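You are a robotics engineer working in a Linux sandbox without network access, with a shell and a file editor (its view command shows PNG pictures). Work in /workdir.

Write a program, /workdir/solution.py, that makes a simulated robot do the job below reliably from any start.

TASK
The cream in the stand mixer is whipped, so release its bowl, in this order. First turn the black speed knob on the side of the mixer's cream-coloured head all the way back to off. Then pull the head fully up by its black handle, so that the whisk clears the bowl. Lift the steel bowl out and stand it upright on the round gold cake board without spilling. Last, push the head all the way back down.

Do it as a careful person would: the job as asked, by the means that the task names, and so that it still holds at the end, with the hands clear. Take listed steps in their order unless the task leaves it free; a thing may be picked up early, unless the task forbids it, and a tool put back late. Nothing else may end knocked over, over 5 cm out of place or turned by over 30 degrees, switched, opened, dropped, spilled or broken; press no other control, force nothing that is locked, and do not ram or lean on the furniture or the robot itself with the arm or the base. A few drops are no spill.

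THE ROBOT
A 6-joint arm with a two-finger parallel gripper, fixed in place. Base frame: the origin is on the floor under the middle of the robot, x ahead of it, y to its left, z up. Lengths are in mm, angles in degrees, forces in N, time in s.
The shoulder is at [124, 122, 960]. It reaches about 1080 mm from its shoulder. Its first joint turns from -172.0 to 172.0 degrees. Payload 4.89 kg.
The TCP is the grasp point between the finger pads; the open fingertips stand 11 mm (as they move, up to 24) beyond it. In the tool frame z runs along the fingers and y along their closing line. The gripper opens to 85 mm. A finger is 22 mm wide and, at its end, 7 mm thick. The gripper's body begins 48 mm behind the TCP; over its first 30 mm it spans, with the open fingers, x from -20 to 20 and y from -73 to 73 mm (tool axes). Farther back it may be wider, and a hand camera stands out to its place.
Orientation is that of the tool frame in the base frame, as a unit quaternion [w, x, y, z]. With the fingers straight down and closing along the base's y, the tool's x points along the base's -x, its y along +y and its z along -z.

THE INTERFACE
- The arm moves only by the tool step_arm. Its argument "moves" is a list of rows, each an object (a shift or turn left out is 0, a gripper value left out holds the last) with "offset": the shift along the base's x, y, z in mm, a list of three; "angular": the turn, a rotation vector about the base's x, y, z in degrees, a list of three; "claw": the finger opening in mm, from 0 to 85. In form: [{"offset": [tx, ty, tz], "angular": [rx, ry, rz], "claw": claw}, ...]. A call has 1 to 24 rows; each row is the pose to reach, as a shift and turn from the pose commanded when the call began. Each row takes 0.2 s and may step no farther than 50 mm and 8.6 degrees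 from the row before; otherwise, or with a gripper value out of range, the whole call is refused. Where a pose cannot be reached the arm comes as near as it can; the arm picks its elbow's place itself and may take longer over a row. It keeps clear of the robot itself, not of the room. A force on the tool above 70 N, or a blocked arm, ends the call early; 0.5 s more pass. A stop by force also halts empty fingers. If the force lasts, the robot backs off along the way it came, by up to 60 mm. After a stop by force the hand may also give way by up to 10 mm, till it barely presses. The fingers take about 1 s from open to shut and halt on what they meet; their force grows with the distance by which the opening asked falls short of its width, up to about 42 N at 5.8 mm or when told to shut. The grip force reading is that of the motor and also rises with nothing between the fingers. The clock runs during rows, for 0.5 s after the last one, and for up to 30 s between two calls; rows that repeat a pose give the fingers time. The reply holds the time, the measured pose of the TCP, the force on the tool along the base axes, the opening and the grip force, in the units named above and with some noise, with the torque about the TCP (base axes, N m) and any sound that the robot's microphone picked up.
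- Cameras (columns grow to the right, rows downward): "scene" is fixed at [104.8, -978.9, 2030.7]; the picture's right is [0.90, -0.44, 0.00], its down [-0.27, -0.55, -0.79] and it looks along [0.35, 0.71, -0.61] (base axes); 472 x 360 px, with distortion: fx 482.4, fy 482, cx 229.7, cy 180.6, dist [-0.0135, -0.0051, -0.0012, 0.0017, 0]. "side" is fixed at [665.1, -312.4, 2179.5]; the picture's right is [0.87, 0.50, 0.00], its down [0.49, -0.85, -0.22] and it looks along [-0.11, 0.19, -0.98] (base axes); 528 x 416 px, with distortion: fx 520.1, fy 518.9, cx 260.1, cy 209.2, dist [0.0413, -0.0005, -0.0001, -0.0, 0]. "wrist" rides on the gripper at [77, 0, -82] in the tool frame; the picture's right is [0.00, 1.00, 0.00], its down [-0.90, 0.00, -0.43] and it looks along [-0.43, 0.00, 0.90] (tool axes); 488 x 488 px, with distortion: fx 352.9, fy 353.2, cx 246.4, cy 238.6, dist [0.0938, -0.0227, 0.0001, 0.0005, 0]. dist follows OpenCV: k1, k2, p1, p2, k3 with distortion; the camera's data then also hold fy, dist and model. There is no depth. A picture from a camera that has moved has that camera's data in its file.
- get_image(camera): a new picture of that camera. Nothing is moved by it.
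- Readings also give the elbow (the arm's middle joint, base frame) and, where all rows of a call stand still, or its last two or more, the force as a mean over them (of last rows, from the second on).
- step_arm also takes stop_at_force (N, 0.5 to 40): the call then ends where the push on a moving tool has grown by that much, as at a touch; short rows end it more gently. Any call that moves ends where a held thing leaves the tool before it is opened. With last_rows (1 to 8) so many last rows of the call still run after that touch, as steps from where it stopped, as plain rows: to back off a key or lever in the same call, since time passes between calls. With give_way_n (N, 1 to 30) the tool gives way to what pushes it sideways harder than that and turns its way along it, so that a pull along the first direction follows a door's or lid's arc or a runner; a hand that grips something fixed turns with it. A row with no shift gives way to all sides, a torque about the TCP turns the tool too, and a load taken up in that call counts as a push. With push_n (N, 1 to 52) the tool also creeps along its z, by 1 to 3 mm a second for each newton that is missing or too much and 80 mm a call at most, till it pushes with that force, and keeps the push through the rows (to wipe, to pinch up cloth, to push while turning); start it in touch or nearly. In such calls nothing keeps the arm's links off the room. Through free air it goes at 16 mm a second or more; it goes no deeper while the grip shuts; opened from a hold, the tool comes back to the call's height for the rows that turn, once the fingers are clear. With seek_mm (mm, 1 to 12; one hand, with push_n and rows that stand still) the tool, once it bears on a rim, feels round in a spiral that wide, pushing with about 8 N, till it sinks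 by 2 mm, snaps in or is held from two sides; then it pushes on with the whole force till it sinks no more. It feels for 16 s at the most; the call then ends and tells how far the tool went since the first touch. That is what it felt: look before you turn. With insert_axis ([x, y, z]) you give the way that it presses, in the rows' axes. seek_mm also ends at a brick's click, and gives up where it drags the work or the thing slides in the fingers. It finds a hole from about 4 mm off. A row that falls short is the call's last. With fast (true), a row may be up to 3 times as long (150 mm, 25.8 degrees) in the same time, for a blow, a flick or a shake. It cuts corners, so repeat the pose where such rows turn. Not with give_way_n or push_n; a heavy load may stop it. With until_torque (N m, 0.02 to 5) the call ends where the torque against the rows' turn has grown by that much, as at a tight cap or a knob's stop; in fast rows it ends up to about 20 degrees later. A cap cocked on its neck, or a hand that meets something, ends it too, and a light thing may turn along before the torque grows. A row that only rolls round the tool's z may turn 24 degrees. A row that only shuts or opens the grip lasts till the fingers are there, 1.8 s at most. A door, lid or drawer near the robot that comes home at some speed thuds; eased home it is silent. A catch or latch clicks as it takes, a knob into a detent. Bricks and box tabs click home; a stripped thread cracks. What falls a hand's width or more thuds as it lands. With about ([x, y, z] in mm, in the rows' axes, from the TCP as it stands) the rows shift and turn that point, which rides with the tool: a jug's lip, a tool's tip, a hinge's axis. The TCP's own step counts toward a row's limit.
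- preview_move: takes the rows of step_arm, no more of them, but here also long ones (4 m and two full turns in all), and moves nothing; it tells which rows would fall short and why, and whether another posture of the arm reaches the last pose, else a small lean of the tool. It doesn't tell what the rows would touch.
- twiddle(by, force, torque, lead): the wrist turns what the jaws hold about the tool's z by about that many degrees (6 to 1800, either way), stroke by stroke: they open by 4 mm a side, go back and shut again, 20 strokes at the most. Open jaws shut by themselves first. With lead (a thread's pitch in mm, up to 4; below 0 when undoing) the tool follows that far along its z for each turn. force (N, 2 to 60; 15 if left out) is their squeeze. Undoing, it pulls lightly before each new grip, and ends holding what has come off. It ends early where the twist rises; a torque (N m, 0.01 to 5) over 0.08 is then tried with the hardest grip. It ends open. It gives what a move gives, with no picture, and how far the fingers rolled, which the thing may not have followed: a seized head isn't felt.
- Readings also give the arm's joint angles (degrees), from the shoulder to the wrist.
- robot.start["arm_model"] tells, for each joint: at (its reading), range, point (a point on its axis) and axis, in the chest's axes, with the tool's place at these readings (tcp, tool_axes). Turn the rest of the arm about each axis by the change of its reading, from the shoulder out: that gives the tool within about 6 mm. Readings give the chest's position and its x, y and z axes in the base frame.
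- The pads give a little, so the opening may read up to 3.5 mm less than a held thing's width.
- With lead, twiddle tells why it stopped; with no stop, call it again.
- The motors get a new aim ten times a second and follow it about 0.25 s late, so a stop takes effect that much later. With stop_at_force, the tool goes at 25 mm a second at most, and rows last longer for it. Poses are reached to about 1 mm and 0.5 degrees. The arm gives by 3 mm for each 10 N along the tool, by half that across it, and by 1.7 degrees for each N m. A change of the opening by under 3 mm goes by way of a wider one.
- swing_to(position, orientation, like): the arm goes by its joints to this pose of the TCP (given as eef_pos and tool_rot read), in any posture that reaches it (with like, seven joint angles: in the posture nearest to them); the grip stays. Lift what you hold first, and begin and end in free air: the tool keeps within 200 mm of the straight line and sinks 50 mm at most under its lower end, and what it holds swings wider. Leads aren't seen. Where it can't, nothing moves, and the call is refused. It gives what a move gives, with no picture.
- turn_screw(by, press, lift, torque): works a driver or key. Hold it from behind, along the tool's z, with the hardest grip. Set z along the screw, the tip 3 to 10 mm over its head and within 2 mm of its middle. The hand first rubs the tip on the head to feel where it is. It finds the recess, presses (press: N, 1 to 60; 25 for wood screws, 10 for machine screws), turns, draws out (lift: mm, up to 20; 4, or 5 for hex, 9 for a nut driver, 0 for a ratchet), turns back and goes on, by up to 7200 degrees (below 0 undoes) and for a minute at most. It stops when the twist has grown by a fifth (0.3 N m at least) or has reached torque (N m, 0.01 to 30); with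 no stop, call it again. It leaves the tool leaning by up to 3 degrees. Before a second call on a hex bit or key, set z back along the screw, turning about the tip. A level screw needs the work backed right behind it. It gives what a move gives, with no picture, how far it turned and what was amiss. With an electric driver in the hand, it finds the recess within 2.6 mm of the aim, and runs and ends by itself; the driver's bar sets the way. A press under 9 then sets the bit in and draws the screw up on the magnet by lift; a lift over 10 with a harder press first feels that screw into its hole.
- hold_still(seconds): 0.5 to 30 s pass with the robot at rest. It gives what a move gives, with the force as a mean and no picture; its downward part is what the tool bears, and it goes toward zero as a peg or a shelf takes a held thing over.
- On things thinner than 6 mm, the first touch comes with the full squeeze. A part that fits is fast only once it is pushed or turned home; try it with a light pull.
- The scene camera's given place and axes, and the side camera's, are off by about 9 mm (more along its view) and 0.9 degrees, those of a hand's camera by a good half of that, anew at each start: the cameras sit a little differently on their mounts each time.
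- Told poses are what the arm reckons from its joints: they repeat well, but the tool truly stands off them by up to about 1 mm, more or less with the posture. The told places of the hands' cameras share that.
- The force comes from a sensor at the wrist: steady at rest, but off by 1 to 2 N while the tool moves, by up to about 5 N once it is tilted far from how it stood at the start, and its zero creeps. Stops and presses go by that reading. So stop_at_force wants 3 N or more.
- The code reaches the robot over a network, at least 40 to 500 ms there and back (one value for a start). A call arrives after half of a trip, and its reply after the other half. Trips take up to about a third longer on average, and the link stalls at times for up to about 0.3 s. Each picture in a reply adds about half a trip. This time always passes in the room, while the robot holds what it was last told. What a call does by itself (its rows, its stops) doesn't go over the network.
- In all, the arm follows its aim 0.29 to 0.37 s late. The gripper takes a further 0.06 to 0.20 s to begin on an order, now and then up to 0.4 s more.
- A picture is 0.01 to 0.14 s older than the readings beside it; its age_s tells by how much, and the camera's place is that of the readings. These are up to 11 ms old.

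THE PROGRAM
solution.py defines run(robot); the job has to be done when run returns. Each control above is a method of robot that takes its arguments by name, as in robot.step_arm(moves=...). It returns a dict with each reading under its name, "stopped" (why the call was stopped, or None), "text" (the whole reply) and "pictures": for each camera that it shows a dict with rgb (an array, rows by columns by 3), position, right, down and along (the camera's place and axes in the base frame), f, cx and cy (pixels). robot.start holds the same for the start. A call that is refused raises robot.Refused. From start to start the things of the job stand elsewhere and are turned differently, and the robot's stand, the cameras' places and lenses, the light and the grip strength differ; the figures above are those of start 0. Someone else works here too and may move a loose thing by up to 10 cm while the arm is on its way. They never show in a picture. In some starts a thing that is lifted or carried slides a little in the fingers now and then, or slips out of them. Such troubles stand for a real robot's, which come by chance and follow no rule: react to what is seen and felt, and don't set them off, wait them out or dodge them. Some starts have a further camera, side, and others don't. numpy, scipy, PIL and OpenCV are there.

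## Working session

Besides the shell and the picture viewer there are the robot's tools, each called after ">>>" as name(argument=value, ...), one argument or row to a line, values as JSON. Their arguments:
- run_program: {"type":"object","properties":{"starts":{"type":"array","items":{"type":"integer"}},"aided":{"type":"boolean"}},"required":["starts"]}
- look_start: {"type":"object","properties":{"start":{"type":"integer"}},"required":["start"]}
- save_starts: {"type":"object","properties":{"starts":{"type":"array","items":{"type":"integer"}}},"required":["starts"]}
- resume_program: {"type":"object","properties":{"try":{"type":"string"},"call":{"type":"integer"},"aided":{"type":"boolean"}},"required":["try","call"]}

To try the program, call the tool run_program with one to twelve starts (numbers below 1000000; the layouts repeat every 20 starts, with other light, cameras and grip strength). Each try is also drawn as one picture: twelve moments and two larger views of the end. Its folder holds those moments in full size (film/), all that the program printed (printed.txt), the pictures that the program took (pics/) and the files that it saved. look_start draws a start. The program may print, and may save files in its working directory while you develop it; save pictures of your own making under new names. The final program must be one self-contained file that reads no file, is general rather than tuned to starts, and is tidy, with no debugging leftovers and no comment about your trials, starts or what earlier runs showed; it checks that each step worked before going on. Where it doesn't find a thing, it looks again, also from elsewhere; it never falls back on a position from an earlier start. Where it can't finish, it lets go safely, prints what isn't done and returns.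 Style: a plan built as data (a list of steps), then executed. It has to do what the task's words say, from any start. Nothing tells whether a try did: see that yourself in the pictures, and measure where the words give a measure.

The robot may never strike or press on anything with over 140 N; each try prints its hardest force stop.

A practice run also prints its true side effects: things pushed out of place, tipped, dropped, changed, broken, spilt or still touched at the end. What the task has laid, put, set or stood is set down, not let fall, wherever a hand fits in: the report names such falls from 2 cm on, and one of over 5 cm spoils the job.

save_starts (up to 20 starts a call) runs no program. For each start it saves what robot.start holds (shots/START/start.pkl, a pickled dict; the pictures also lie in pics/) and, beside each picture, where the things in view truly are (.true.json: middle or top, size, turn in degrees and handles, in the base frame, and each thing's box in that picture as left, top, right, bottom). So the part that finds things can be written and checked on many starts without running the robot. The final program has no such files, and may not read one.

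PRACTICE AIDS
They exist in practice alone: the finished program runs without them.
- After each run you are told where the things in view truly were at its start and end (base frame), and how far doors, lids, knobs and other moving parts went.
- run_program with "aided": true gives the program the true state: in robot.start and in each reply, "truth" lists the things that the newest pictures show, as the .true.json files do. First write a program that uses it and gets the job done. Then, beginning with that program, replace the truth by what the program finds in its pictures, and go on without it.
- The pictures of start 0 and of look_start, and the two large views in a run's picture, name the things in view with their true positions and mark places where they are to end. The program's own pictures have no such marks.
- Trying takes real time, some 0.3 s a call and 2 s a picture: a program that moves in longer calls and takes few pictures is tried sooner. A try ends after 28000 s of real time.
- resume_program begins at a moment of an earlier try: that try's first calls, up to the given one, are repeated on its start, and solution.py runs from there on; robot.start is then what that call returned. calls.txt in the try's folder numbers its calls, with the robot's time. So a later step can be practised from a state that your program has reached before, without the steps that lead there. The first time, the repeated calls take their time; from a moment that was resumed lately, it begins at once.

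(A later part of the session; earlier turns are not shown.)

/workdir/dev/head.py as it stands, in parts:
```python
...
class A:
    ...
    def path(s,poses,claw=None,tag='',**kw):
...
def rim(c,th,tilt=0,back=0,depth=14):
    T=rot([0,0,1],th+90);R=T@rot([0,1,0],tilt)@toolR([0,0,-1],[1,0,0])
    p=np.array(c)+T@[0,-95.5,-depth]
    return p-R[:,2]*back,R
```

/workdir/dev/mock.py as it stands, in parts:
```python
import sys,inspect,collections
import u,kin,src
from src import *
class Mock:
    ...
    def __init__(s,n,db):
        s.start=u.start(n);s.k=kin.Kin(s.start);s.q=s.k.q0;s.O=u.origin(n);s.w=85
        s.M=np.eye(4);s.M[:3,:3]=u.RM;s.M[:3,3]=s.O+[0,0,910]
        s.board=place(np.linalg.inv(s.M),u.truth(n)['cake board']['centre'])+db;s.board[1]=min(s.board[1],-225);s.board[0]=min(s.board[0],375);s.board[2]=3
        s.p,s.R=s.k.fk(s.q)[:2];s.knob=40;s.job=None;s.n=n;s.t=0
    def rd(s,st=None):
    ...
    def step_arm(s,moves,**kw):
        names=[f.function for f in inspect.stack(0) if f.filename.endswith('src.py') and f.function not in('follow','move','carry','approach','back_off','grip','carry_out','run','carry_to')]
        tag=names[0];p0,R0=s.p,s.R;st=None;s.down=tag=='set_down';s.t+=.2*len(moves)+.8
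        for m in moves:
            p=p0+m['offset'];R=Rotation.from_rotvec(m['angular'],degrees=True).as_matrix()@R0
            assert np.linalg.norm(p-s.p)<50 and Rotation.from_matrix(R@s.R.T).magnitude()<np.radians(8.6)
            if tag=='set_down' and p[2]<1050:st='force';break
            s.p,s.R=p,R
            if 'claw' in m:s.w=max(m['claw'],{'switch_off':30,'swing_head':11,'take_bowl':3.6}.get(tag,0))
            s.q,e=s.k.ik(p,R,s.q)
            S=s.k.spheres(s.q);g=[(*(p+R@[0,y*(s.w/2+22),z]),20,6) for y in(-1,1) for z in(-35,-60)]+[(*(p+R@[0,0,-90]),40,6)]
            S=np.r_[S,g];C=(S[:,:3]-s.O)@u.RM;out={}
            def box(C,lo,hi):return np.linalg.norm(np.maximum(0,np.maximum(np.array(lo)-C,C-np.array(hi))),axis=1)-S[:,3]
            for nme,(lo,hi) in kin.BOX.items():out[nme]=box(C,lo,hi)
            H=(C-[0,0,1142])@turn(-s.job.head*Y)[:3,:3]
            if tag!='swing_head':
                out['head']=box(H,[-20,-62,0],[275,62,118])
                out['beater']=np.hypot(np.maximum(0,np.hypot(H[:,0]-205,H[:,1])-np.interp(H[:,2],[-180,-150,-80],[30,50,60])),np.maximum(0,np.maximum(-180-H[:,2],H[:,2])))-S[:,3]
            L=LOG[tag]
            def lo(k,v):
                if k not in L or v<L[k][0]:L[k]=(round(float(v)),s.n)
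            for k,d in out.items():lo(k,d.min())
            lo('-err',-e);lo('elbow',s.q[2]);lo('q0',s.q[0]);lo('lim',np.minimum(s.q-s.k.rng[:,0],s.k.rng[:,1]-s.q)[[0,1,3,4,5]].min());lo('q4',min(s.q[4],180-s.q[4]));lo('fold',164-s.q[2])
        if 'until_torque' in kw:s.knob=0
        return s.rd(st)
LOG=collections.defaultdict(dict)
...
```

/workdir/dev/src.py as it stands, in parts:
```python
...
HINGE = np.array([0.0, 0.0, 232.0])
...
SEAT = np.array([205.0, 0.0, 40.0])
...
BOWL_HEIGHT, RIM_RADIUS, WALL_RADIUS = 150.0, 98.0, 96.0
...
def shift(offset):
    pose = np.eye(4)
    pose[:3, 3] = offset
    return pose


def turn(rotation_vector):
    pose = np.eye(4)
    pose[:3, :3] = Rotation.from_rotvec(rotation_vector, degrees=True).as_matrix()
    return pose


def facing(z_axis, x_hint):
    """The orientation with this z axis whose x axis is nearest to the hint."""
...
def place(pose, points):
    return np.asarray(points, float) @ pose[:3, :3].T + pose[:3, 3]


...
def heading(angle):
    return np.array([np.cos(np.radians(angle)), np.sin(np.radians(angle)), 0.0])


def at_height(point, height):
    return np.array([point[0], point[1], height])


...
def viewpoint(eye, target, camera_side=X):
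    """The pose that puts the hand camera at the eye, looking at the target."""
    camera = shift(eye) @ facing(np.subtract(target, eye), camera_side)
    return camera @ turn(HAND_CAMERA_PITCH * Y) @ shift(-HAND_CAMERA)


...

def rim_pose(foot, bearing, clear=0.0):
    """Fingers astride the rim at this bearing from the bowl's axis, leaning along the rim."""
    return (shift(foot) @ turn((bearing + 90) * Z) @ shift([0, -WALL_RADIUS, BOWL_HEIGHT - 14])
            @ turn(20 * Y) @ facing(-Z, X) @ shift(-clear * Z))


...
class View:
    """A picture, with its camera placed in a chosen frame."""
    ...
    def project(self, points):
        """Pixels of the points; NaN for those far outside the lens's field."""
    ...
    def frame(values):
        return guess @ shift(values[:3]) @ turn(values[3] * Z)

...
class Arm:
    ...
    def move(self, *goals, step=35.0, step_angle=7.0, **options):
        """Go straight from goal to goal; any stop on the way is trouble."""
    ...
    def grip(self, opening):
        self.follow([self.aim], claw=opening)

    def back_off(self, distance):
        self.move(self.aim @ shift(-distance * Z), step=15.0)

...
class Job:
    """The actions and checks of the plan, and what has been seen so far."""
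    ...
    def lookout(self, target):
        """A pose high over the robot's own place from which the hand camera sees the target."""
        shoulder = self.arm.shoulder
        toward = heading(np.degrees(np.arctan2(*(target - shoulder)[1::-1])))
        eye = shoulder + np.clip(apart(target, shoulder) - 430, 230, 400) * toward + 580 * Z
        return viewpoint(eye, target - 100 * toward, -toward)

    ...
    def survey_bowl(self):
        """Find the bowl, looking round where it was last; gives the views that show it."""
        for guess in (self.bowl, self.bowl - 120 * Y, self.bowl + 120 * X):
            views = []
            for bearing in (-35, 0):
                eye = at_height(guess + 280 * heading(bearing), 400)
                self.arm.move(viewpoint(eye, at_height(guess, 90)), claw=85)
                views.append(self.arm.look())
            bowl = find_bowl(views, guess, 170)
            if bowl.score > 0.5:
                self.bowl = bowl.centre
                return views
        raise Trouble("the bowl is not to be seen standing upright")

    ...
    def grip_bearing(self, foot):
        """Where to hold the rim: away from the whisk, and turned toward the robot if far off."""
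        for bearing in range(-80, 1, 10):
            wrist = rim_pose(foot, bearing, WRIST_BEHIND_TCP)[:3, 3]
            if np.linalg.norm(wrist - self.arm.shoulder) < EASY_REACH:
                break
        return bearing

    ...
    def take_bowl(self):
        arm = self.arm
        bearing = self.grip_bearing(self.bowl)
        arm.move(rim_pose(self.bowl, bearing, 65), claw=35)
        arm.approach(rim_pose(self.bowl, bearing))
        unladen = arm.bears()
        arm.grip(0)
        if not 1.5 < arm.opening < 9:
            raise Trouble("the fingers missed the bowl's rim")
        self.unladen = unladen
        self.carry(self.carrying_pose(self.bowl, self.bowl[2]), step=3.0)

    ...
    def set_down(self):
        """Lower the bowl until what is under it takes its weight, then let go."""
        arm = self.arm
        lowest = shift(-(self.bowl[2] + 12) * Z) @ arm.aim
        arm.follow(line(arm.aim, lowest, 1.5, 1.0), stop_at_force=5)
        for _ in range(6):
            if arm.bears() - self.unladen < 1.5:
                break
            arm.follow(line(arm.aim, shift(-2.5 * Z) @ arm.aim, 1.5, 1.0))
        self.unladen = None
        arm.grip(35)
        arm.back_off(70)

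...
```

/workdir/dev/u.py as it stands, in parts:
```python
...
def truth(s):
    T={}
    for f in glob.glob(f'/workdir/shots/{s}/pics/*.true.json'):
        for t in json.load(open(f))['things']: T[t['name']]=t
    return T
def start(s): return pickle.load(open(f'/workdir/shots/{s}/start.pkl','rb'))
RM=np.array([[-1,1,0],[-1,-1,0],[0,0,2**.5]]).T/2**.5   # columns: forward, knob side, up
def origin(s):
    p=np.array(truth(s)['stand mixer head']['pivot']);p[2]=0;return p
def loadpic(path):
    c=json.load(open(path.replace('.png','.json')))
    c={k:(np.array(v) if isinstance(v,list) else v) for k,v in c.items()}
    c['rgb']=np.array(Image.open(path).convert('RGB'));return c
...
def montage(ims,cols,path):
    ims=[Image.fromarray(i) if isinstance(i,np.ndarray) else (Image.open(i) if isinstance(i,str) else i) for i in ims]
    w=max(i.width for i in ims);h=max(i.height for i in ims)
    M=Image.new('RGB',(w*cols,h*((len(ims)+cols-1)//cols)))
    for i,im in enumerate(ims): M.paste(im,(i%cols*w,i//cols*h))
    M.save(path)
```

View /workdir/start0/pics/000_scene.png

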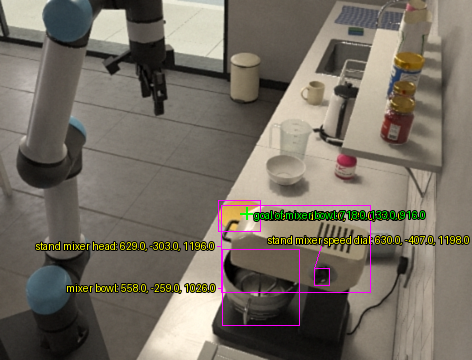

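```bash
cd /workdir/dev; python3 - <<'E'
s=open('mock.py').read()
s=s.replace("""            s.q,e=s.k.ik(p,R,s.q)
""","""            qn,e=s.k.ik(p,R,s.q)
            if e>2:
                if (tag,len(s.bad) and s.bad[-1])[0]!=(s.bad[-1] if s.bad else None):
                    print('UNREACH',s.n,names,np.round(place(np.linalg.inv(s.M),p)),np.round(u.RM.T@R[:,2],2),s.q.round(),'head',round(s.job.head),'board',s.board.round())
                s.bad.append(tag);continue
            s.q=qn
""").replace("s.n=n;s.t=0","s.n=n;s.t=0;s.bad=[]")
s=s.replace("""                if (tag,len(s.bad) and s.bad[-1])[0]!=(s.bad[-1] if s.bad else None):""","""                if tag not in s.bad:""")
open('mock.py','w').write(s)
E
time python3 mock.py; python3 - <<'E'
import sys;sys.path.insert(0,'/workdir/dev')
import u,numpy as np
for n in range(20):
    st=u.start(n);O=u.origin(n)
    sh=np.add(st['chest position'],st['arm_model']['point'][0])
    print(n,((sh-O)@u.RM).round(),((np.array(u.truth(n)['cake board']['centre'])-O)@u.RM).round(),list(st['pictures']),np.round(st['eef_pos']))
E
```

```text
UNREACH 0 ['survey_bowl', 'bowl_is_on_board'] [ 491. -492.  311.] [-0.18  0.36 -0.91] [ 19.  47.  15.  54. 109.  60.] head 50 board [ 369. -372.    3.]
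UNREACH 1 ['survey_bowl', 'bowl_is_on_board'] [ 399. -438.  285.] [-0.23  0.26 -0.94] [  9.  47.  22.  70. 108.  47.] head 50 board [ 298. -325.    3.]
UNREACH 2 ['survey_bowl', 'bowl_is_on_board'] [ 447. -487.  311.] [-0.18  0.36 -0.91] [ 16.  51.   8.  52. 109.  56.] head 50 board [ 325. -366.    3.]
UNREACH 3 ['survey_bowl', 'bowl_is_on_board'] [ 370. -463.  262.] [-0.27  0.11 -0.96] [  8.  44.  30.  84. 104.  30.] head 50 board [ 269. -367.    3.]
UNREACH 4 ['survey_bowl', 'bowl_is_on_board'] [ 316. -470.  262.] [-0.27  0.11 -0.96] [  8.  47.  26.  82. 104.  30.] head 50 board [ 216. -374.    3.]
UNREACH 5 ['survey_bowl', 'bowl_is_on_board'] [ 382. -487.  256.] [-0.27  0.05 -0.96] [  9.  45.  31.  87. 101.  22.] head 50 board [ 279. -403.    3.]
UNREACH 6 ['survey_bowl', 'bowl_is_on_board'] [ 379. -391.  285.] [-0.23  0.26 -0.94] [  8.  52.  12.  66. 108.  46.] head 50 board [ 278. -278.    3.]
UNREACH 7 ['survey_bowl', 'bowl_is_on_board'] [ 470. -519.  256.] [-0.27  0.05 -0.96] [ 24.  50.  20.  78. 104.  37.] head 50 board [ 367. -435.    3.]
UNREACH 8 ['survey_bowl', 'bowl_is_on_board'] [ 375. -403.  311.] [-0.18  0.36 -0.91] [ 10.  47.  15.  57. 110.  50.] head 50 board [ 253. -283.    3.]
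UNREACH 9 ['survey_bowl', 'bowl_is_on_board'] [ 309. -434.  272.] [-0.26  0.13 -0.96] [  3.  49.  20.  77. 104.  21.] head 50 board [ 198. -341.    3.]
UNREACH 10 ['survey_bowl', 'bowl_is_on_board'] [ 413. -386.  337.] [-0.14  0.46 -0.88] [ 13.  32.  36.  56. 110.  56.] head 50 board [ 271. -258.    3.]
UNREACH 11 ['survey_bowl', 'bowl_is_on_board'] [ 304. -490.  259.] [-0.26  0.01 -0.97] [ 7. 48. 24. 84. 99.  8.] head 50 board [ 190. -422.    3.]
UNREACH 12 ['survey_bowl', 'bowl_is_on_board'] [ 511. -443.  337.] [-0.14  0.46 -0.88] [ 18.  44.  16.  45. 109.  62.] head 50 board [ 369. -315.    3.]
UNREACH 13 ['survey_bowl', 'bowl_is_on_board'] [ 384. -490.  262.] [-0.27  0.11 -0.96] [ 10.  50.  20.  79. 104.  32.] head 50 board [ 284. -395.    3.]
UNREACH 14 ['survey_bowl', 'bowl_is_on_board'] [ 493. -410.  311.] [-0.18  0.36 -0.91] [ 14.  41.  27.  61. 109.  55.] head 50 board [ 371. -289.    3.]
UNREACH 15 ['survey_bowl', 'bowl_is_on_board'] [ 365. -481.  262.] [-0.27  0.11 -0.96] [ 16.  53.  13.  73. 105.  38.] head 50 board [ 265. -385.    3.]
UNREACH 16 ['survey_bowl', 'bowl_is_on_board'] [ 451. -444.  259.] [-0.27  0.15 -0.95] [ 17.  41.  37.  84. 107.  53.] head 50 board [ 370. -339.    3.]
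UNREACH 17 ['survey_bowl', 'bowl_is_on_board'] [ 300. -410.  259.] [-0.27  0.15 -0.95] [  9.  42.  36.  86. 106.  45.] head 50 board [ 219. -304.    3.]
UNREACH 18 ['survey_bowl', 'bowl_is_on_board'] [ 415. -385.  285.] [-0.23  0.26 -0.94] [ 10.  44.  27.  73. 108.  48.] head 50 board [ 314. -272.    3.]
UNREACH 19 ['survey_bowl', 'bowl_is_on_board'] [ 340. -406.  272.] [-0.26  0.13 -0.96] [  6.  50.  17.  75. 104.  24.] head 50 board [ 229. -313.    3.]
UNREACH 4 ['survey_bowl', 'bowl_is_on_board'] [ 258. -474.  253.] [-0.2  -0.09 -0.98] [  2.  49.  23.  85.  91. -19.] head 50 board [ 146. -444.    3.]
UNREACH 4 ['survey_bowl', 'bowl_is_on_board'] [ 389. -528.  255.] [-0.27  0.05 -0.96] [ 14.  49.  23.  82. 102.  27.] head 50 board [ 286. -444.    3.]
UNREACH 4 ['survey_bowl', 'bowl_is_on_board'] [ 407. -425.  311.] [-0.18  0.36 -0.91] [ 12.  52.   6.  52. 109.  53.] head 50 board [ 286. -304.    3.]
UNREACH 4 ['survey_bowl', 'bowl_is_on_board'] [ 244. -409.  272.] [-0.26  0.18 -0.95] [  1.  48.  23.  79. 105.  31.] head 50 board [ 146. -304.    3.]
UNREACH 5 ['survey_bowl', 'bowl_is_on_board'] [ 321. -503.  253.] [-0.2  -0.09 -0.98] [  4.  58.   5.  76.  92. -16.] head 50 board [ 209. -473.    3.]
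UNREACH 5 ['lower_head'] [ 392. -441.  353.] [-0.29  0.   -0.96] [  4.  58.   5.  76.  92. -16.] head 50 board [ 209. -473.    3.]
UNREACH 5 ['survey_bowl', 'bowl_is_on_board'] [ 455. -545.  250.] [-0.27 -0.02 -0.96] [ 15.  48.  26.  86. 100.  19.] head 50 board [ 349. -473.    3.]
UNREACH 5 ['survey_bowl', 'bowl_is_on_board'] [ 450. -446.  285.] [-0.23  0.26 -0.94] [ 12.  43.  28.  72. 108.  51.] head 50 board [ 349. -333.    3.]
UNREACH 5 ['survey_bowl', 'bowl_is_on_board'] [ 309. -429.  262.] [-0.27  0.11 -0.96] [  3.  45.  30.  85. 103.  24.] head 50 board [ 209. -333.    3.]
UNREACH 9 ['survey_bowl', 'bowl_is_on_board'] [ 240. -441.  253.] [-0.2  -0.09 -0.98] [ -4.  54.  12.  79.  90. -23.] head 50 board [ 128. -411.    3.]
UNREACH 9 ['survey_bowl', 'bowl_is_on_board'] [ 371. -495.  255.] [-0.27  0.05 -0.96] [  9.  48.  25.  85. 101.  22.] head 50 board [ 268. -411.    3.]
UNREACH 9 ['survey_bowl', 'bowl_is_on_board'] [ 390. -391.  311.] [-0.18  0.36 -0.91] [  7.  49.  12.  57. 110.  47.] head 50 board [ 268. -271.    3.]
UNREACH 9 ['survey_bowl', 'bowl_is_on_board'] [ 239. -374.  281.] [-0.25  0.2  -0.95] [ -3.  55.   7.  69. 105.  23.] head 50 board [ 128. -271.    3.]
UNREACH 11 ['survey_bowl', 'bowl_is_on_board'] [ 226. -501.  234.] [-0.14 -0.21 -0.97] [ -1.  60.   5.  79.  83. -33.] head 50 board [ 120. -492.    3.]
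UNREACH 11 ['lower_head'] [ 309. -461.  353.] [-0.29  0.   -0.96] [ -1.  60.   5.  79.  83. -33.] head 50 board [ 120. -492.    3.]
UNREACH 11 ['read_head', 'swing_head', 'lower_head'] [211.   0. 559.] [-0.71  0.   -0.71] [ -1.  60.   5.  79.  83. -33.] head 50 board [ 120. -492.    3.]
UNREACH 11 ['swing_head', 'lower_head'] [192.   0. 540.] [-0.71  0.   -0.71] [ -1.  60.   5.  79.  83. -33.] head 50 board [ 120. -492.    3.]
UNREACH 11 ['withdraw'] [367.   8. 329.] [-0.91 -0.   -0.42] [ -1.  60.   5.  79.  83. -33.] head 0 board [ 120. -492.    3.]
UNREACH 11 ['survey_bowl', 'bowl_is_on_board'] [ 373. -542.  250.] [-0.23 -0.07 -0.97] [12. 49. 23. 86. 96.  3.] head 50 board [ 260. -492.    3.]
UNREACH 11 ['survey_bowl', 'bowl_is_on_board'] [ 341. -458.  259.] [-0.27  0.15 -0.95] [  9.  42.  35.  86. 106.  44.] head 50 board [ 260. -352.    3.]
UNREACH 11 ['survey_bowl', 'bowl_is_on_board'] [ 233. -433.  265.] [-0.26  0.07 -0.96] [  1.  48.  22.  82. 100.  11.] head 50 board [ 120. -352.    3.]
UNREACH 19 ['survey_bowl', 'bowl_is_on_board'] [ 272. -413.  253.] [-0.2  -0.09 -0.98] [ -1.  53.  14.  80.  91. -21.] head 50 board [ 159. -383.    3.]
UNREACH 19 ['survey_bowl', 'bowl_is_on_board'] [ 412. -464.  265.] [-0.26  0.07 -0.96] [ 12.  52.  15.  76. 102.  22.] head 50 board [ 299. -383.    3.]
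UNREACH 19 ['survey_bowl', 'bowl_is_on_board'] [ 400. -356.  285.] [-0.23  0.26 -0.94] [  8.  39.  36.  77. 108.  45.] head 50 board [ 299. -243.    3.]
UNREACH 19 ['survey_bowl', 'bowl_is_on_board'] [ 270. -346.  281.] [-0.25  0.2  -0.95] [ -0.  54.   8.  69. 106.  26.] head 50 board [ 159. -243.    3.]
UNREACH 7 ['survey_bowl', 'bowl_is_on_board'] [ 409. -535.  253.] [-0.2  -0.09 -0.98] [18. 55. 11. 78. 95. -2.] head 50 board [ 297. -505.    3.]
UNREACH 7 ['lower_head'] [ 474. -473.  353.] [-0.29  0.   -0.96] [18. 55. 11. 78. 95. -2.] head 50 board [ 297. -505.    3.]
UNREACH 7 ['survey_bowl', 'bowl_is_on_board'] [ 488. -554.  250.] [-0.23 -0.07 -0.97] [25. 54. 13. 79. 99. 16.] head 50 board [ 375. -505.    3.]
UNREACH 7 ['lower_head'] [ 548. -475.  352.] [-0.29 -0.   -0.96] [25. 54. 13. 79. 99. 16.] head 50 board [ 375. -505.    3.]
UNREACH 7 ['survey_bowl', 'bowl_is_on_board'] [ 456. -470.  259.] [-0.27  0.15 -0.95] [ 22.  44.  32.  80. 107.  58.] head 50 board [ 375. -365.    3.]
UNREACH 7 ['survey_bowl', 'bowl_is_on_board'] [ 396. -470.  272.] [-0.26  0.18 -0.95] [ 18.  55.   7.  65. 107.  49.] head 50 board [ 297. -365.    3.]
UNREACH 10 ['survey_bowl', 'bowl_is_on_board'] [ 322. -449.  311.] [-0.18  0.36 -0.91] [  9.  46.  18.  59. 110.  50.] head 50 board [ 201. -328.    3.]
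UNREACH 10 ['survey_bowl', 'bowl_is_on_board'] [ 483. -456.  337.] [-0.14  0.46 -0.88] [ 20.  48.   7.  40. 108.  64.] head 50 board [ 341. -328.    3.]
131.4
locate_mixer {'elbow': (14, 18), 'q0': (-68, 18)}
switch_off {'mw': (57, 3), 'head': (34, 0), 'q0': (-73, 10)}
read_knob {'mw': (45, 0), 'q0': (-76, 10)}
knob_is_off {'q0': (-75, 10)}
raise_head {'q0': (-68, 10)}
read_head {}
swing_head {}
move_bowl {'beater': (15, 19), 'elbow': (29, 11)}
survey_board {}
survey_bowl {'beater': (59, 19), 'elbow': (5, 11)}
take_bowl {'beater': (-17, 0)}
sight_board {'beater': (6, 19)}
set_down {'head': (44, 19), 'beater': (26, 19), 'elbow': (28, 11)}
lower_head {'elbow': (9, 19)}
withdraw {}
0 [740. 187. 960.] [ 369. -372.  911.] ['scene', 'wrist', 'side'] [ 387.  -21. 1504.]
1 [790. 238. 960.] [ 298. -325.  911.] ['scene', 'wrist', 'side'] [ 376.  200. 1230.]
2 [740. 187. 960.] [ 325. -366.  911.] ['scene', 'wrist', 'side'] [ 366.  128. 1504.]
3 [791. 238. 960.] [ 269. -367.  911.] ['scene', 'wrist', 'side'] [ 362. -139. 1504.]
4 [741. 237. 960.] [ 216. -374.  911.] ['scene', 'wrist', 'side'] [ 369. -120. 1504.]
5 [791. 238. 960.] [ 279. -403.  911.] ['scene', 'wrist', 'side'] [ 317. -224. 1504.]
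6 [791. 287. 960.] [ 278. -278.  911.] ['scene', 'wrist', 'side'] [ 351. -166. 1504.]
7 [691. 288. 960.] [ 367. -435.  911.] ['scene', 'wrist', 'side'] [ 385.  -48. 1504.]
8 [741. 238. 960.] [ 253. -283.  911.] ['scene', 'wrist', 'side'] [ 355.  154. 1504.]
9 [791. 238. 960.] [ 198. -341.  911.] ['scene', 'wrist', 'side'] [ 376.  198. 1230.]
10 [691. 188. 960.] [ 271. -258.  911.] ['scene', 'wrist', 'side'] [ 377.  194. 1229.]
11 [741. 237. 960.] [ 190. -422.  911.] ['scene', 'wrist', 'side'] [ 383.   61. 1504.]
12 [740. 187. 960.] [ 369. -315.  911.] ['scene', 'wrist', 'side'] [ 318. -222. 1504.]
13 [790. 238. 960.] [ 284. -395.  911.] ['scene', 'wrist', 'side'] [ 376.  204. 1229.]
14 [791. 238. 960.] [ 371. -289.  911.] ['scene', 'wrist', 'side'] [ 376.  200. 1230.]
15 [691. 288. 960.] [ 265. -385.  911.] ['scene', 'wrist', 'side'] [ 296. -250. 1504.]
16 [740. 288. 960.] [ 370. -339.  911.] ['scene', 'wrist', 'side'] [ 387.   23. 1504.]
17 [691. 288. 960.] [ 219. -304.  911.] ['scene', 'wrist', 'side'] [ 381.  -75. 1504.]
18 [790. 287. 960.] [ 314. -272.  911.] ['scene', 'wrist', 'side'] [ 289. -259. 1504.]
19 [791. 287. 960.] [ 229. -313.  911.] ['scene', 'wrist', 'side'] [ 374.  106. 1504.]
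real	0m27.903s
user	0m27.780s
sys	0m0.184s
```

```bash
cd /workdir/dev; ls ../runs/004_start10/pics | grep png; python3 -c "
from u import *
f=sorted(glob.glob('../runs/004_start10/pics/*.png'))[-6:]+['../runs/005_start10/pics/100_wrist.png','../runs/005_start10/pics/118_wrist.png'];print(f)
montage(f,4,'../pics/o.png')"
```

```text
069_side.png
073_wrist.png
075_wrist.png
078_wrist.png
080_wrist.png
083_wrist.png
092_wrist.png
093_scene.png
['../runs/004_start10/pics/075_wrist.png', '../runs/004_start10/pics/078_wrist.png', '../runs/004_start10/pics/080_wrist.png', '../runs/004_start10/pics/083_wrist.png', '../runs/004_start10/pics/092_wrist.png', '../runs/004_start10/pics/093_scene.png', '../runs/005_start10/pics/100_wrist.png', '../runs/005_start10/pics/118_wrist.png']
```

View /workdir/pics/o.png

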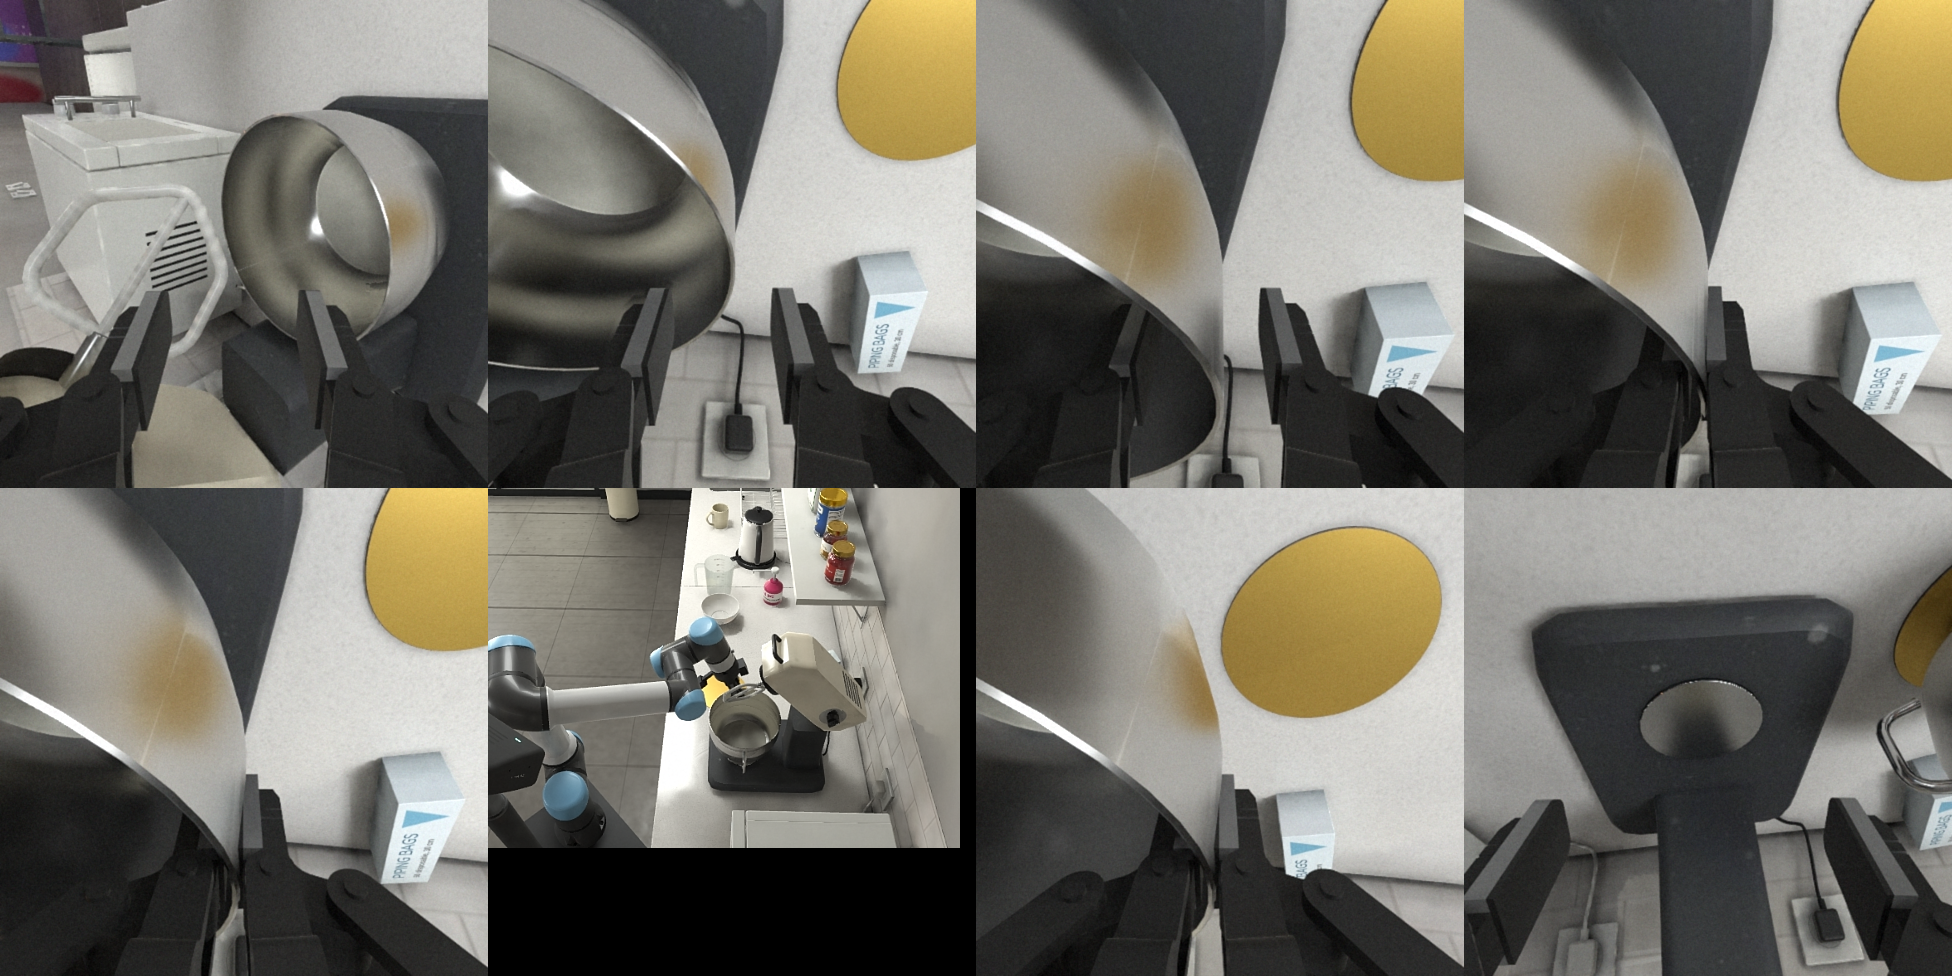

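```bash
cd /workdir/dev; python3 -c "
from u import *
import src
from src import *
ims=[]
O=origin(10);M=np.eye(4);M[:3,:3]=RM;M[:3,3]=O+[0,0,910]
e=np.load('e002.npy');print(e)
for n in ('073','075'):
    p=loadpic(f'../runs/004_start10/pics/{n}_wrist.png')
    v=View(p,M,e);print(v.eye)
    im=cv2.resize(p['rgb'],None,fx=2,fy=2)
    H=shift(HINGE)@turn(-50*Y)@shift([205,0,0])
    for h in range(0,200,20):
        q=v.project(place(H,[0,0,-h]))*2
        if np.isfinite(q).all():
            cv2.circle(im,tuple(int(x) for x in q),3,(255,0,0),-1);cv2.putText(im,str(h),tuple(int(x) for x in q+5),0,.4,(255,0,0))
    ims.append(im)
montage(ims,2,'../pics/o.png')"
```

```text
[ 4.12426905 -1.74400158  1.81523273 -0.30376038  0.36501505  0.09267158]
[ 429.80374622 -120.92568362  455.91807095]
[ 330.50770703 -199.55603964  385.17940724]
```

View /workdir/pics/o.png

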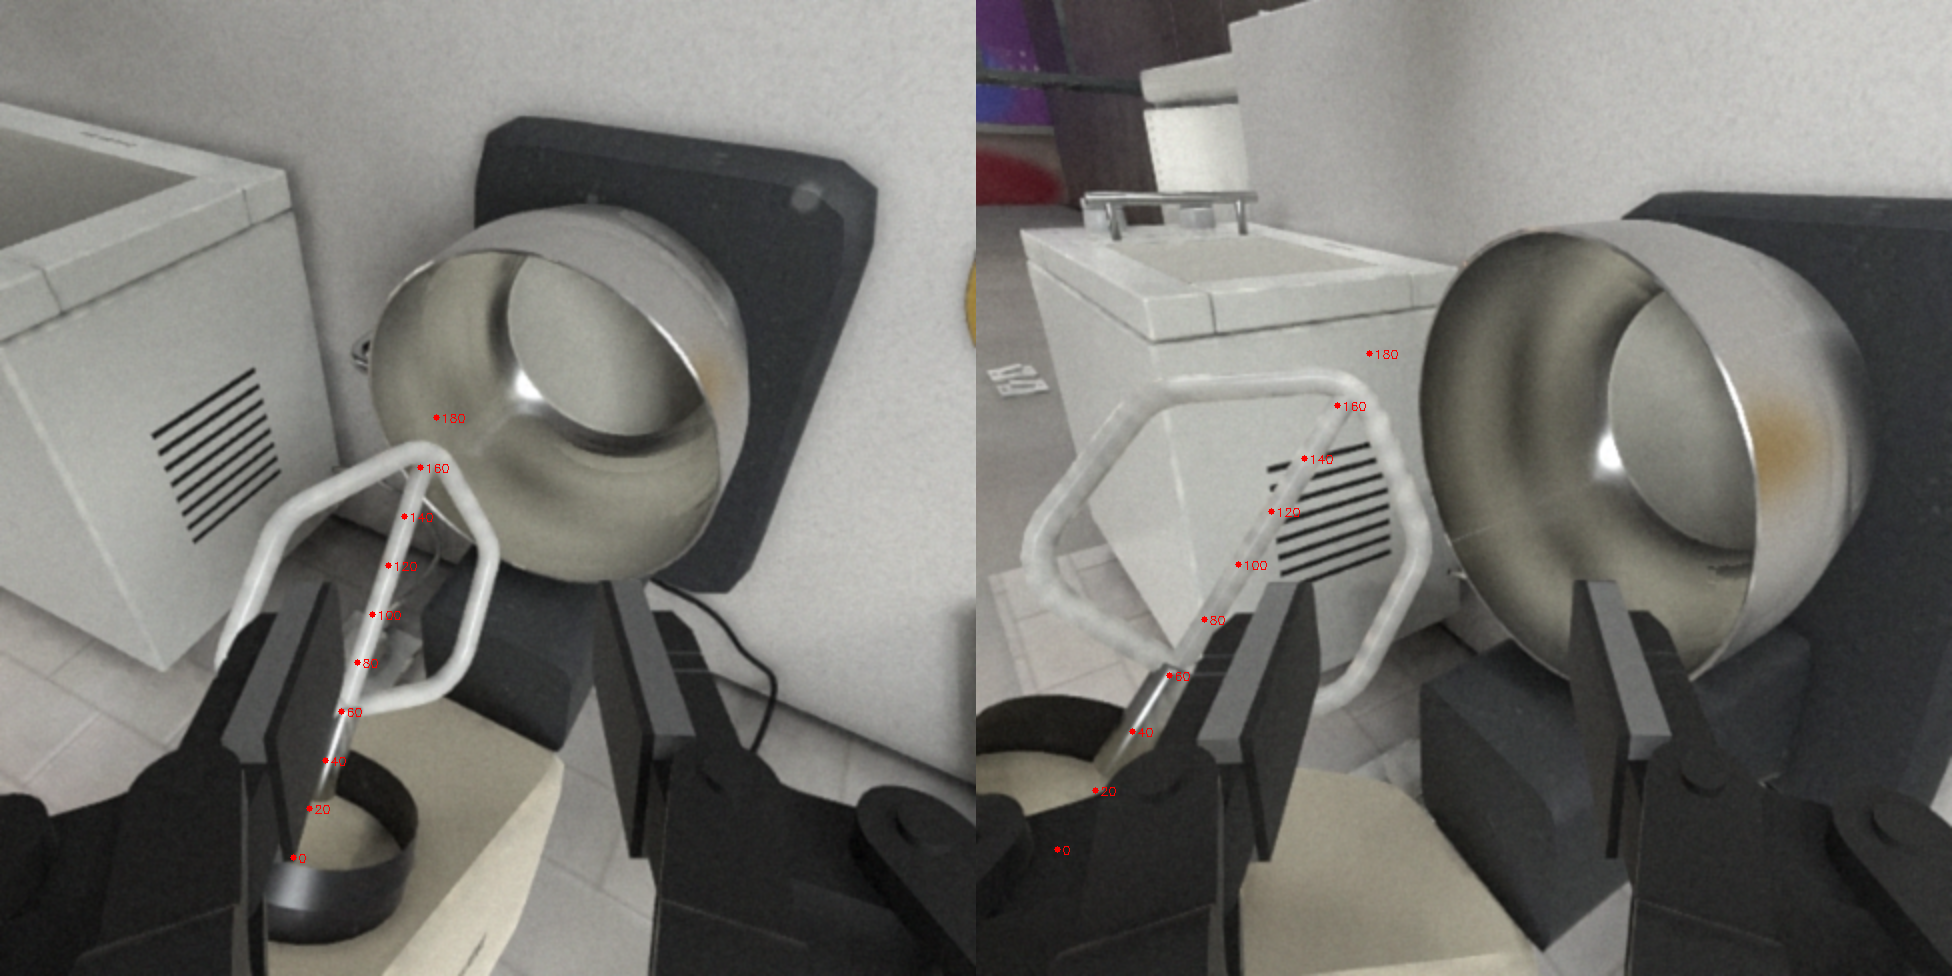

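```bash
cd /workdir/dev; cat > b.py <<'E'
from u import *
from src import *
O=origin(10);M=np.eye(4);M[:3,:3]=RM;M[:3,3]=O+[0,0,910]
e=np.load('e002.npy')
V=[View(loadpic(f'../runs/004_start10/pics/{n}_wrist.png'),M,e) for n in('073','075')]
H=shift(HINGE)@turn(-50*Y)@shift([205,0,0])
for a,b in [((425,450),(1345-976,383)),((280,515),(1160-976,392)),((490,550),(1418-976,545)),((450,688),(1350-976,690)),((225,650),(1035-976,560))]:
    f=least_squares(lambda p:np.r_[V[0].project(place(H,p))-np.array(a)/2,V[1].project(place(H,p))-np.array(b)/2],[0,0,-100.])
    print(f.x.round(),np.hypot(*f.x[:2]).round(),f.fun.round(1))
E
python3 b.py
cat > g.py <<'E'
from src import *
def grip_pts(w):
    th=[t for t in np.radians(np.arange(0,50,.5)) if 2*(13.2+55*np.cos(t)-37.5*np.sin(t)-25.7)>=w-.5][-1]
    c,s=np.cos(th),np.sin(th)
    cp=np.array([30.6+31.5*c+3.8*s,-76+31.5*s-3.8*c]);fp=np.array([13.2+55*c-37.5*s,-70+55*s+37.5*c])
    S=[]
    for sg in(-1,1):
        for f in np.linspace(0,1,7):
            y,z=cp+(fp-cp)*f
            for x in(-8,8):S.append((x,sg*y,z,10))
            y,z=np.array([30.6,-76])*(1-f)+cp*f
            for x in(-8,8):S.append((x,sg*y,z,10))
        for z in np.linspace(fp[1],fp[1]+38,5):
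            for x in (-6,6):S.append((x,sg*(w/2+6),z,7))
    for z in(-75,-95,-115):S.append((0,0,z,40))
    for z in np.arange(-135,-262,-15):S.append((0,0,z,45))
    S+= [(77,0,-95,25),(60,0,-110,25)]
    return np.array(S,float)
PROF=np.array([[0,0],[10,0],[6,-58],[0,-58]])
def clear(pose,w,head=50):
    S=grip_pts(w);P=place(np.linalg.inv(shift(HINGE)@turn(-head*Y))@pose,S[:,:3])
    r=np.hypot(P[:,0]-205,P[:,1]);h=-P[:,2]
    poly=np.array([[-1,0],[8,0],[8,58],[54,72],[48,134],[-1,166]],np.float32)
    d=np.array([-cv2.pointPolygonTest(poly,(float(a),float(b)),True) for a,b in zip(r,h)])-S[:,3]-5
    lo,hi=np.array([-20,-62,0]),np.array([275,62,118])
    dh=np.linalg.norm(np.maximum(0,np.maximum(lo-P,P-hi)),axis=1)-S[:,3]
    return d.min(),dh.min()
if __name__=='__main__':
  for bearing in(-80,-90,-100):
    for lean in(15,20,25,30,35,40):
        def rp(foot,c=0):return shift(foot)@turn((bearing+90)*Z)@shift([0,-96,136])@turn(lean*Y)@facing(-Z,X)@shift(-c*Z)
        print(bearing,lean,'app',[np.round(clear(rp(SEAT,c),28)).tolist() for c in(0,25,55)],'lift',np.round(clear(rp(SEAT+24*Z),3)))
E
python3 g.py
```

```text
[   2.   -1. -167.] 3.0 [ 0.1 -0.2 -0.1  0.1]
[  40.   26. -134.] 47.0 [ 1.1 -2.5 -1.6  1.8]
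[ -41.  -23. -133.] 47.0 [ 0.3 -0.6 -0.3  0.4]
[-48. -23. -75.] 53.0 [ 2.6 -7.7 -4.   4.7]
[ 42.  28. -77.] 51.0 [-1.9  7.1  3.8 -4.8]
-80 15 app [[-6.0, 69.0], [-2.0, 69.0], [-17.0, 69.0]] lift [-3. 63.]
-80 20 app [[-2.0, 89.0], [1.0, 89.0], [-11.0, 89.0]] lift [-2. 81.]
-80 25 app [[4.0, 108.0], [6.0, 108.0], [-4.0, 108.0]] lift [ 1. 98.]
-80 30 app [[12.0, 126.0], [14.0, 127.0], [3.0, 127.0]] lift [  6. 115.]
-80 35 app [[20.0, 144.0], [20.0, 144.0], [11.0, 144.0]] lift [ 13. 130.]
-80 40 app [[29.0, 160.0], [25.0, 160.0], [18.0, 160.0]] lift [ 20. 145.]
-90 15 app [[-2.0, 57.0], [1.0, 57.0], [-18.0, 57.0]] lift [-0. 51.]
-90 20 app [[0.0, 78.0], [4.0, 78.0], [-11.0, 78.0]] lift [ 2. 70.]
-90 25 app [[5.0, 97.0], [8.0, 97.0], [-4.0, 97.0]] lift [ 4. 88.]
-90 30 app [[11.0, 117.0], [15.0, 116.0], [5.0, 116.0]] lift [  8. 105.]
-90 35 app [[19.0, 134.0], [21.0, 134.0], [13.0, 134.0]] lift [ 13. 121.]
-90 40 app [[27.0, 151.0], [27.0, 151.0], [22.0, 151.0]] lift [ 20. 136.]
-100 15 app [[1.0, 46.0], [-0.0, 46.0], [-20.0, 46.0]] lift [ 1. 40.]
-100 20 app [[4.0, 66.0], [4.0, 66.0], [-12.0, 66.0]] lift [ 4. 59.]
-100 25 app [[7.0, 87.0], [9.0, 87.0], [-4.0, 87.0]] lift [ 8. 77.]
-100 30 app [[12.0, 106.0], [15.0, 106.0], [5.0, 106.0]] lift [11. 95.]
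-100 35 app [[19.0, 125.0], [21.0, 125.0], [14.0, 125.0]] lift [ 15. 111.]
-100 40 app [[27.0, 140.0], [27.0, 141.0], [23.0, 142.0]] lift [ 19. 126.]
```

```bash
cd /workdir/dev; python3 - <<'E'
s=open('src.py').read()
s=s.replace('''def rim_pose(foot, bearing, clear=0.0):
    """Fingers astride the rim at this bearing from the bowl's axis, leaning along the rim."""
    return (shift(foot) @ turn((bearing + 90) * Z) @ shift([0, -WALL_RADIUS, BOWL_HEIGHT - 14])
            @ turn(20 * Y) @ facing(-Z, X) @ shift(-clear * Z))
''','''def rim_pose(foot, bearing, clear=0.0, lean=30.0):
    """Fingers astride the rim at this bearing from the bowl's axis.

    The hand leans along the rim, out from under the whisk, and a little outward against the sag.
    """
    return (shift(foot) @ turn((bearing + 90) * Z) @ shift([0, -WALL_RADIUS, BOWL_HEIGHT - 15])
            @ turn(3 * X) @ turn(lean * Y) @ facing(-Z, X) @ shift(-clear * Z))
''')
s=s.replace("""            for bearing in (-35, 0):
                eye = at_height(guess + 280 * heading(bearing), 400)
                self.arm.move(viewpoint(eye, at_height(guess, 90)), claw=85)
""","""            for bearing in (35, 5):
                eye = at_height(guess + 290 * heading(bearing), 370)
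                self.arm.move(viewpoint(eye, at_height(guess, 90), heading(bearing)), claw=85)
""")
s=s.replace("for bearing in range(-80, 1, 10):","for bearing in range(-90, 1, 10):")
s=s.replace("""        arm.move(rim_pose(self.bowl, bearing, 65), claw=35)
""","""        arm.move(*(rim_pose(self.bowl, bearing, clear, lean=42) for clear in (190, 65)), claw=30)
""")
s=s.replace("arm.grip(35)\n        arm.back_off(70)","arm.grip(30)\n        arm.back_off(70)")
open('src.py','w').write(s)
m=open('mock.py').read()
m=m.replace("import u,kin,src","import u,kin,src,g as G")
a=m.index("            H=(C-[0,0,1142])");b=m.index("            L=LOG[tag]")
m=m[:a]+"""            if tag!='swing_head':
                P=np.eye(4);P[:3,:3]=R;P[:3,3]=p
                out['beater'],out['head']=map(np.array,G.clear(np.linalg.inv(s.M)@P,min(s.w,84),s.job.head))
                H=(C-[0,0,1142])@turn(-s.job.head*Y)[:3,:3]
                out['arm-head']=box(H,[-20,-62,0],[275,62,118])[S[:,4]<4]
                out['arm-beater']=(np.hypot(np.maximum(0,np.hypot(H[:,0]-205,H[:,1])-np.interp(H[:,2],[-170,-134,-80],[5,52,58])),np.maximum(0,np.maximum(-170-H[:,2],H[:,2])))-S[:,3])[S[:,4]<4]
"""+m[b:]
m=m.replace("lo('elbow',s.q[2])","lo('elbow',s.q[2]);s.q[2]<22 and print('elbow',s.n,tag,s.q.round(),np.round(place(np.linalg.inv(s.M),p)))")
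open('mock.py','w').write(m)
E
time python3 mock.py 2>&1 | tail -70
```

```text
elbow 2 locate_mixer [-7.  3. 21. 27. 90. -4.] [588. -99. 593.]
elbow 3 locate_mixer [-49.   6.  19.  28.  88. -45.] [458. 118. 592.]
elbow 4 locate_mixer [-47.   4.  21.  29.  88. -42.] [424. 104. 593.]
elbow 5 locate_mixer [-62.   8.  16.  27.  87. -58.] [434. 195. 593.]
elbow 6 locate_mixer [-52.   7.  19.  29.  87. -47.] [443. 183. 593.]
elbow 8 locate_mixer [-2.  3. 21. 27. 91.  0.] [613. -62. 593.]
elbow 12 locate_mixer [-64.   6.  19.  27.  87. -59.] [394. 149. 593.]
elbow 15 locate_mixer [-67.   5.  20.  28.  86. -63.] [345. 265. 593.]
elbow 18 locate_mixer [-68.   9.  14.  25.  87. -64.] [431. 281. 593.]
elbow 18 locate_mixer [-64.   7.  19.  31.  85. -57.] [417. 253. 592.]
elbow 19 locate_mixer [-10.   5.  20.  27.  90.  -8.] [614.   3. 593.]
elbow 4 locate_mixer [-47.   4.  21.  29.  88. -42.] [424. 104. 593.]
elbow 4 locate_mixer [-47.   4.  21.  29.  88. -42.] [424. 104. 593.]
elbow 4 locate_mixer [-47.   4.  21.  29.  88. -42.] [424. 104. 593.]
elbow 4 locate_mixer [-47.   4.  21.  29.  88. -42.] [424. 104. 593.]
elbow 5 locate_mixer [-62.   8.  16.  27.  87. -58.] [434. 195. 593.]
elbow 5 locate_mixer [-62.   8.  16.  27.  87. -58.] [434. 195. 593.]
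elbow 5 locate_mixer [-62.   8.  16.  27.  87. -58.] [434. 195. 593.]
elbow 5 locate_mixer [-62.   8.  16.  27.  87. -58.] [434. 195. 593.]
elbow 11 survey_bowl [  7.  47.  16.  79. 103.  39.] [ 302. -457.  320.]
UNREACH 11 ['survey_bowl', 'bowl_is_on_board'] [ 309. -476.  320.] [-0.35 -0.03 -0.94] [  7.  47.  16.  79. 103.  39.] head 50 board [ 120. -492.    3.]
elbow 11 lower_head [  8.  45.  17.  76. 105.  46.] [ 315. -445.  331.]
elbow 19 locate_mixer [-10.   5.  20.  27.  90.  -8.] [614.   3. 593.]
elbow 19 locate_mixer [-10.   5.  20.  27.  90.  -8.] [614.   3. 593.]
elbow 19 locate_mixer [-10.   5.  20.  27.  90.  -8.] [614.   3. 593.]
elbow 19 locate_mixer [-10.   5.  20.  27.  90.  -8.] [614.   3. 593.]
UNREACH 7 ['survey_bowl', 'bowl_is_on_board'] [ 485. -488.  320.] [-0.35 -0.03 -0.94] [ 25.  42.  23.  76. 107.  57.] head 50 board [ 297. -505.    3.]
elbow 7 lower_head [ 25.  43.  19.  71. 109.  64.] [ 480. -457.  331.]
UNREACH 7 ['survey_bowl', 'bowl_is_on_board'] [ 563. -488.  320.] [-0.35 -0.03 -0.94] [ 31.  40.  27.  76. 108.  63.] head 50 board [ 375. -505.    3.]
132.2
locate_mixer {'elbow': (14, 18), 'q0': (-68, 18)}
switch_off {'mw': (57, 3), 'head': (-4, 10), 'q0': (-73, 10)}
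read_knob {'mw': (45, 0), 'q0': (-76, 10)}
knob_is_off {'q0': (-75, 10)}
raise_head {'head': (30, 10), 'q0': (-68, 10)}
read_head {'head': (45, 10)}
swing_head {}
move_bowl {'arm-beater': (39, 19)}
survey_board {}
survey_bowl {'beater': (37, 19), 'elbow': (16, 11), 'q0': (-69, 10)}
take_bowl {'beater': (12, 10), 'arm-beater': (57, 7)}
sight_board {'beater': (16, 19), 'arm-beater': (43, 19)}
set_down {'arm-beater': (59, 11)}
lower_head {'elbow': (17, 11)}
withdraw {}
real	0m45.293s
user	0m44.941s
sys	0m0.340s
```

```bash
cd /workdir/dev; python3 - <<'E'
s=open('src.py').read()
s=s.replace("""            views = []
            for bearing in (35, 5):
""","""            views, toward = [], min(bearing_of(self.arm.shoulder - guess), 35)
            for bearing in (toward + 12, toward - 12):
""")
s=s.replace("""def at_height(point""","""def bearing_of(direction):
    return np.degrees(np.arctan2(direction[1], direction[0]))


def at_height(point""")
s=s.replace("heading(np.degrees(np.arctan2(*(target - shoulder)[1::-1])))","heading(bearing_of(target - shoulder))")
open('src.py','w').write(s)
E
sed -i 's/s.q\[2\]<22 and print/s.q[2]<22 and tag!="locate_mixer" and print/' mock.py
time python3 mock.py 2>&1 | tail -40
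cat > wrap.py <<'E'


# ================================================================ dev logging
_run = run


class _Log:
    def __init__(s, robot):
        s.r = robot; s.start = robot.start; s.Refused = robot.Refused; s.n = 0; s.job = None

    def __getattr__(s, name):
        import inspect
        f = getattr(s.r, name)

        def call(**kw):
            out = f(**kw); s.n += 1
            tag = [x.function for x in inspect.stack(0)[1:] if x.function not in ('follow', 'move', 'picture', 'look', 'call', '<listcomp>')][:2]
            if name == 'get_image':
                print(f'  [{s.n}] pic', tag); return out
            a = s.job.arm; p = place(np.linalg.inv(a.frame), out['eef_pos'])
            print(f"  [{s.n}] t{out['t']:.0f}", '/'.join(tag), 'p', p.round(1), 'F', (a.frame[:3, :3].T @ out['wrist_force']).round(1),
                  'T', (a.frame[:3, :3].T @ out['wrist_torque']).round(2), 'w', out['gripper_width'], out['grip_force'], 'q', np.round(out['joint angles'])[[0, 3]],
                  (out['stopped'] or '')[:70], [l[:90] for l in out['text'].split('\n') if 'heard' in l or 'reach' in l] or '')
            return out
        return call


def _spy(name):
    f = globals()[name]

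    def g(*a, **k):
        r = f(*a, **k)
        if name == 'fit_mixer': print('   ==', name, r[0][:3, 3].round(1), round(bearing_of(r[0][:3, 0]), 2), r[1].round(2), round(r[2], 2), len(a[0]))
        elif name == 'spot_vents': print('   ==', name, round(r[0], 2), r[1][:3, 3].round(1), round(bearing_of(r[1][:3, 0]), 1))
        elif name == 'vent_pixels': r is None and print('   == vent_pixels None')
        elif isinstance(r, Circle): print('   ==', name, round(r.score, 2), r.centre.round(1), 'base', place(_L.job.arm.frame, r.centre).round(1))
        else: print('   ==', name, r)
        return r
    globals()[name] = g


for _n in ('fit_mixer', 'spot_vents', 'vent_pixels', 'knob_angle', 'head_angle', 'find_board', 'find_bowl'): _spy(_n)
_init = Job.__init__


def _i(self, robot):
    robot.job = self; _init(self, robot)


Job.__init__ = _i


def run(robot):
    global _L
    np.set_printoptions(suppress=True)
    _L = _Log(robot)
    print('cameras', list(robot.start['pictures']))
    _run(_L)
E
cat src.py wrap.py > ../solution.py; grep -n "'t'\|\"t\"\|joint" head.py | head
```

```text
131.99999999999997
locate_mixer {'elbow': (14, 18), 'q0': (-68, 18)}
switch_off {'mw': (57, 3), 'head': (-4, 10), 'q0': (-73, 10)}
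read_knob {'mw': (45, 0), 'q0': (-76, 10)}
knob_is_off {'q0': (-75, 10)}
raise_head {'head': (30, 10), 'q0': (-68, 10)}
read_head {'head': (45, 10)}
swing_head {}
move_bowl {'arm-beater': (39, 19)}
survey_board {}
survey_bowl {'beater': (-1, 19), 'head': (58, 9), 'arm-beater': (52, 9), 'q0': (-68, 10)}
take_bowl {'beater': (12, 10), 'arm-beater': (57, 7)}
sight_board {'beater': (16, 19), 'arm-beater': (43, 19)}
set_down {'arm-beater': (59, 11)}
lower_head {}
withdraw {}
22:        print(tag,'t',l['t'],'p',p.round(1),'dp',(p-s.p).round(1),'dr',np.degrees(Rot.from_matrix(R@s.R.T).as_rotvec()).round(1),'F',(RM.T@l['wrist_force']).round(1),'T',(RM.T@l['wrist_torque']).round(2),'w',l['gripper_width'],l['grip_force'],'q',np.round(l['joint angles']),l['stopped'],{k:v for k,v in l.items() if 'sound' in k or 'hear' in k})
29:            extra=[x for x in s.last['text'].split('\n') if x.split(':')[0] not in ('t','eef_pos','tool_rot','wrist_force','wrist_torque','gripper_width','grip_force','joint angles','elbow','chest position','chest axes',"joints allow a turn about the tool's z of")]
real	0m35.361s
user	0m35.357s
sys	0m0.172s
```

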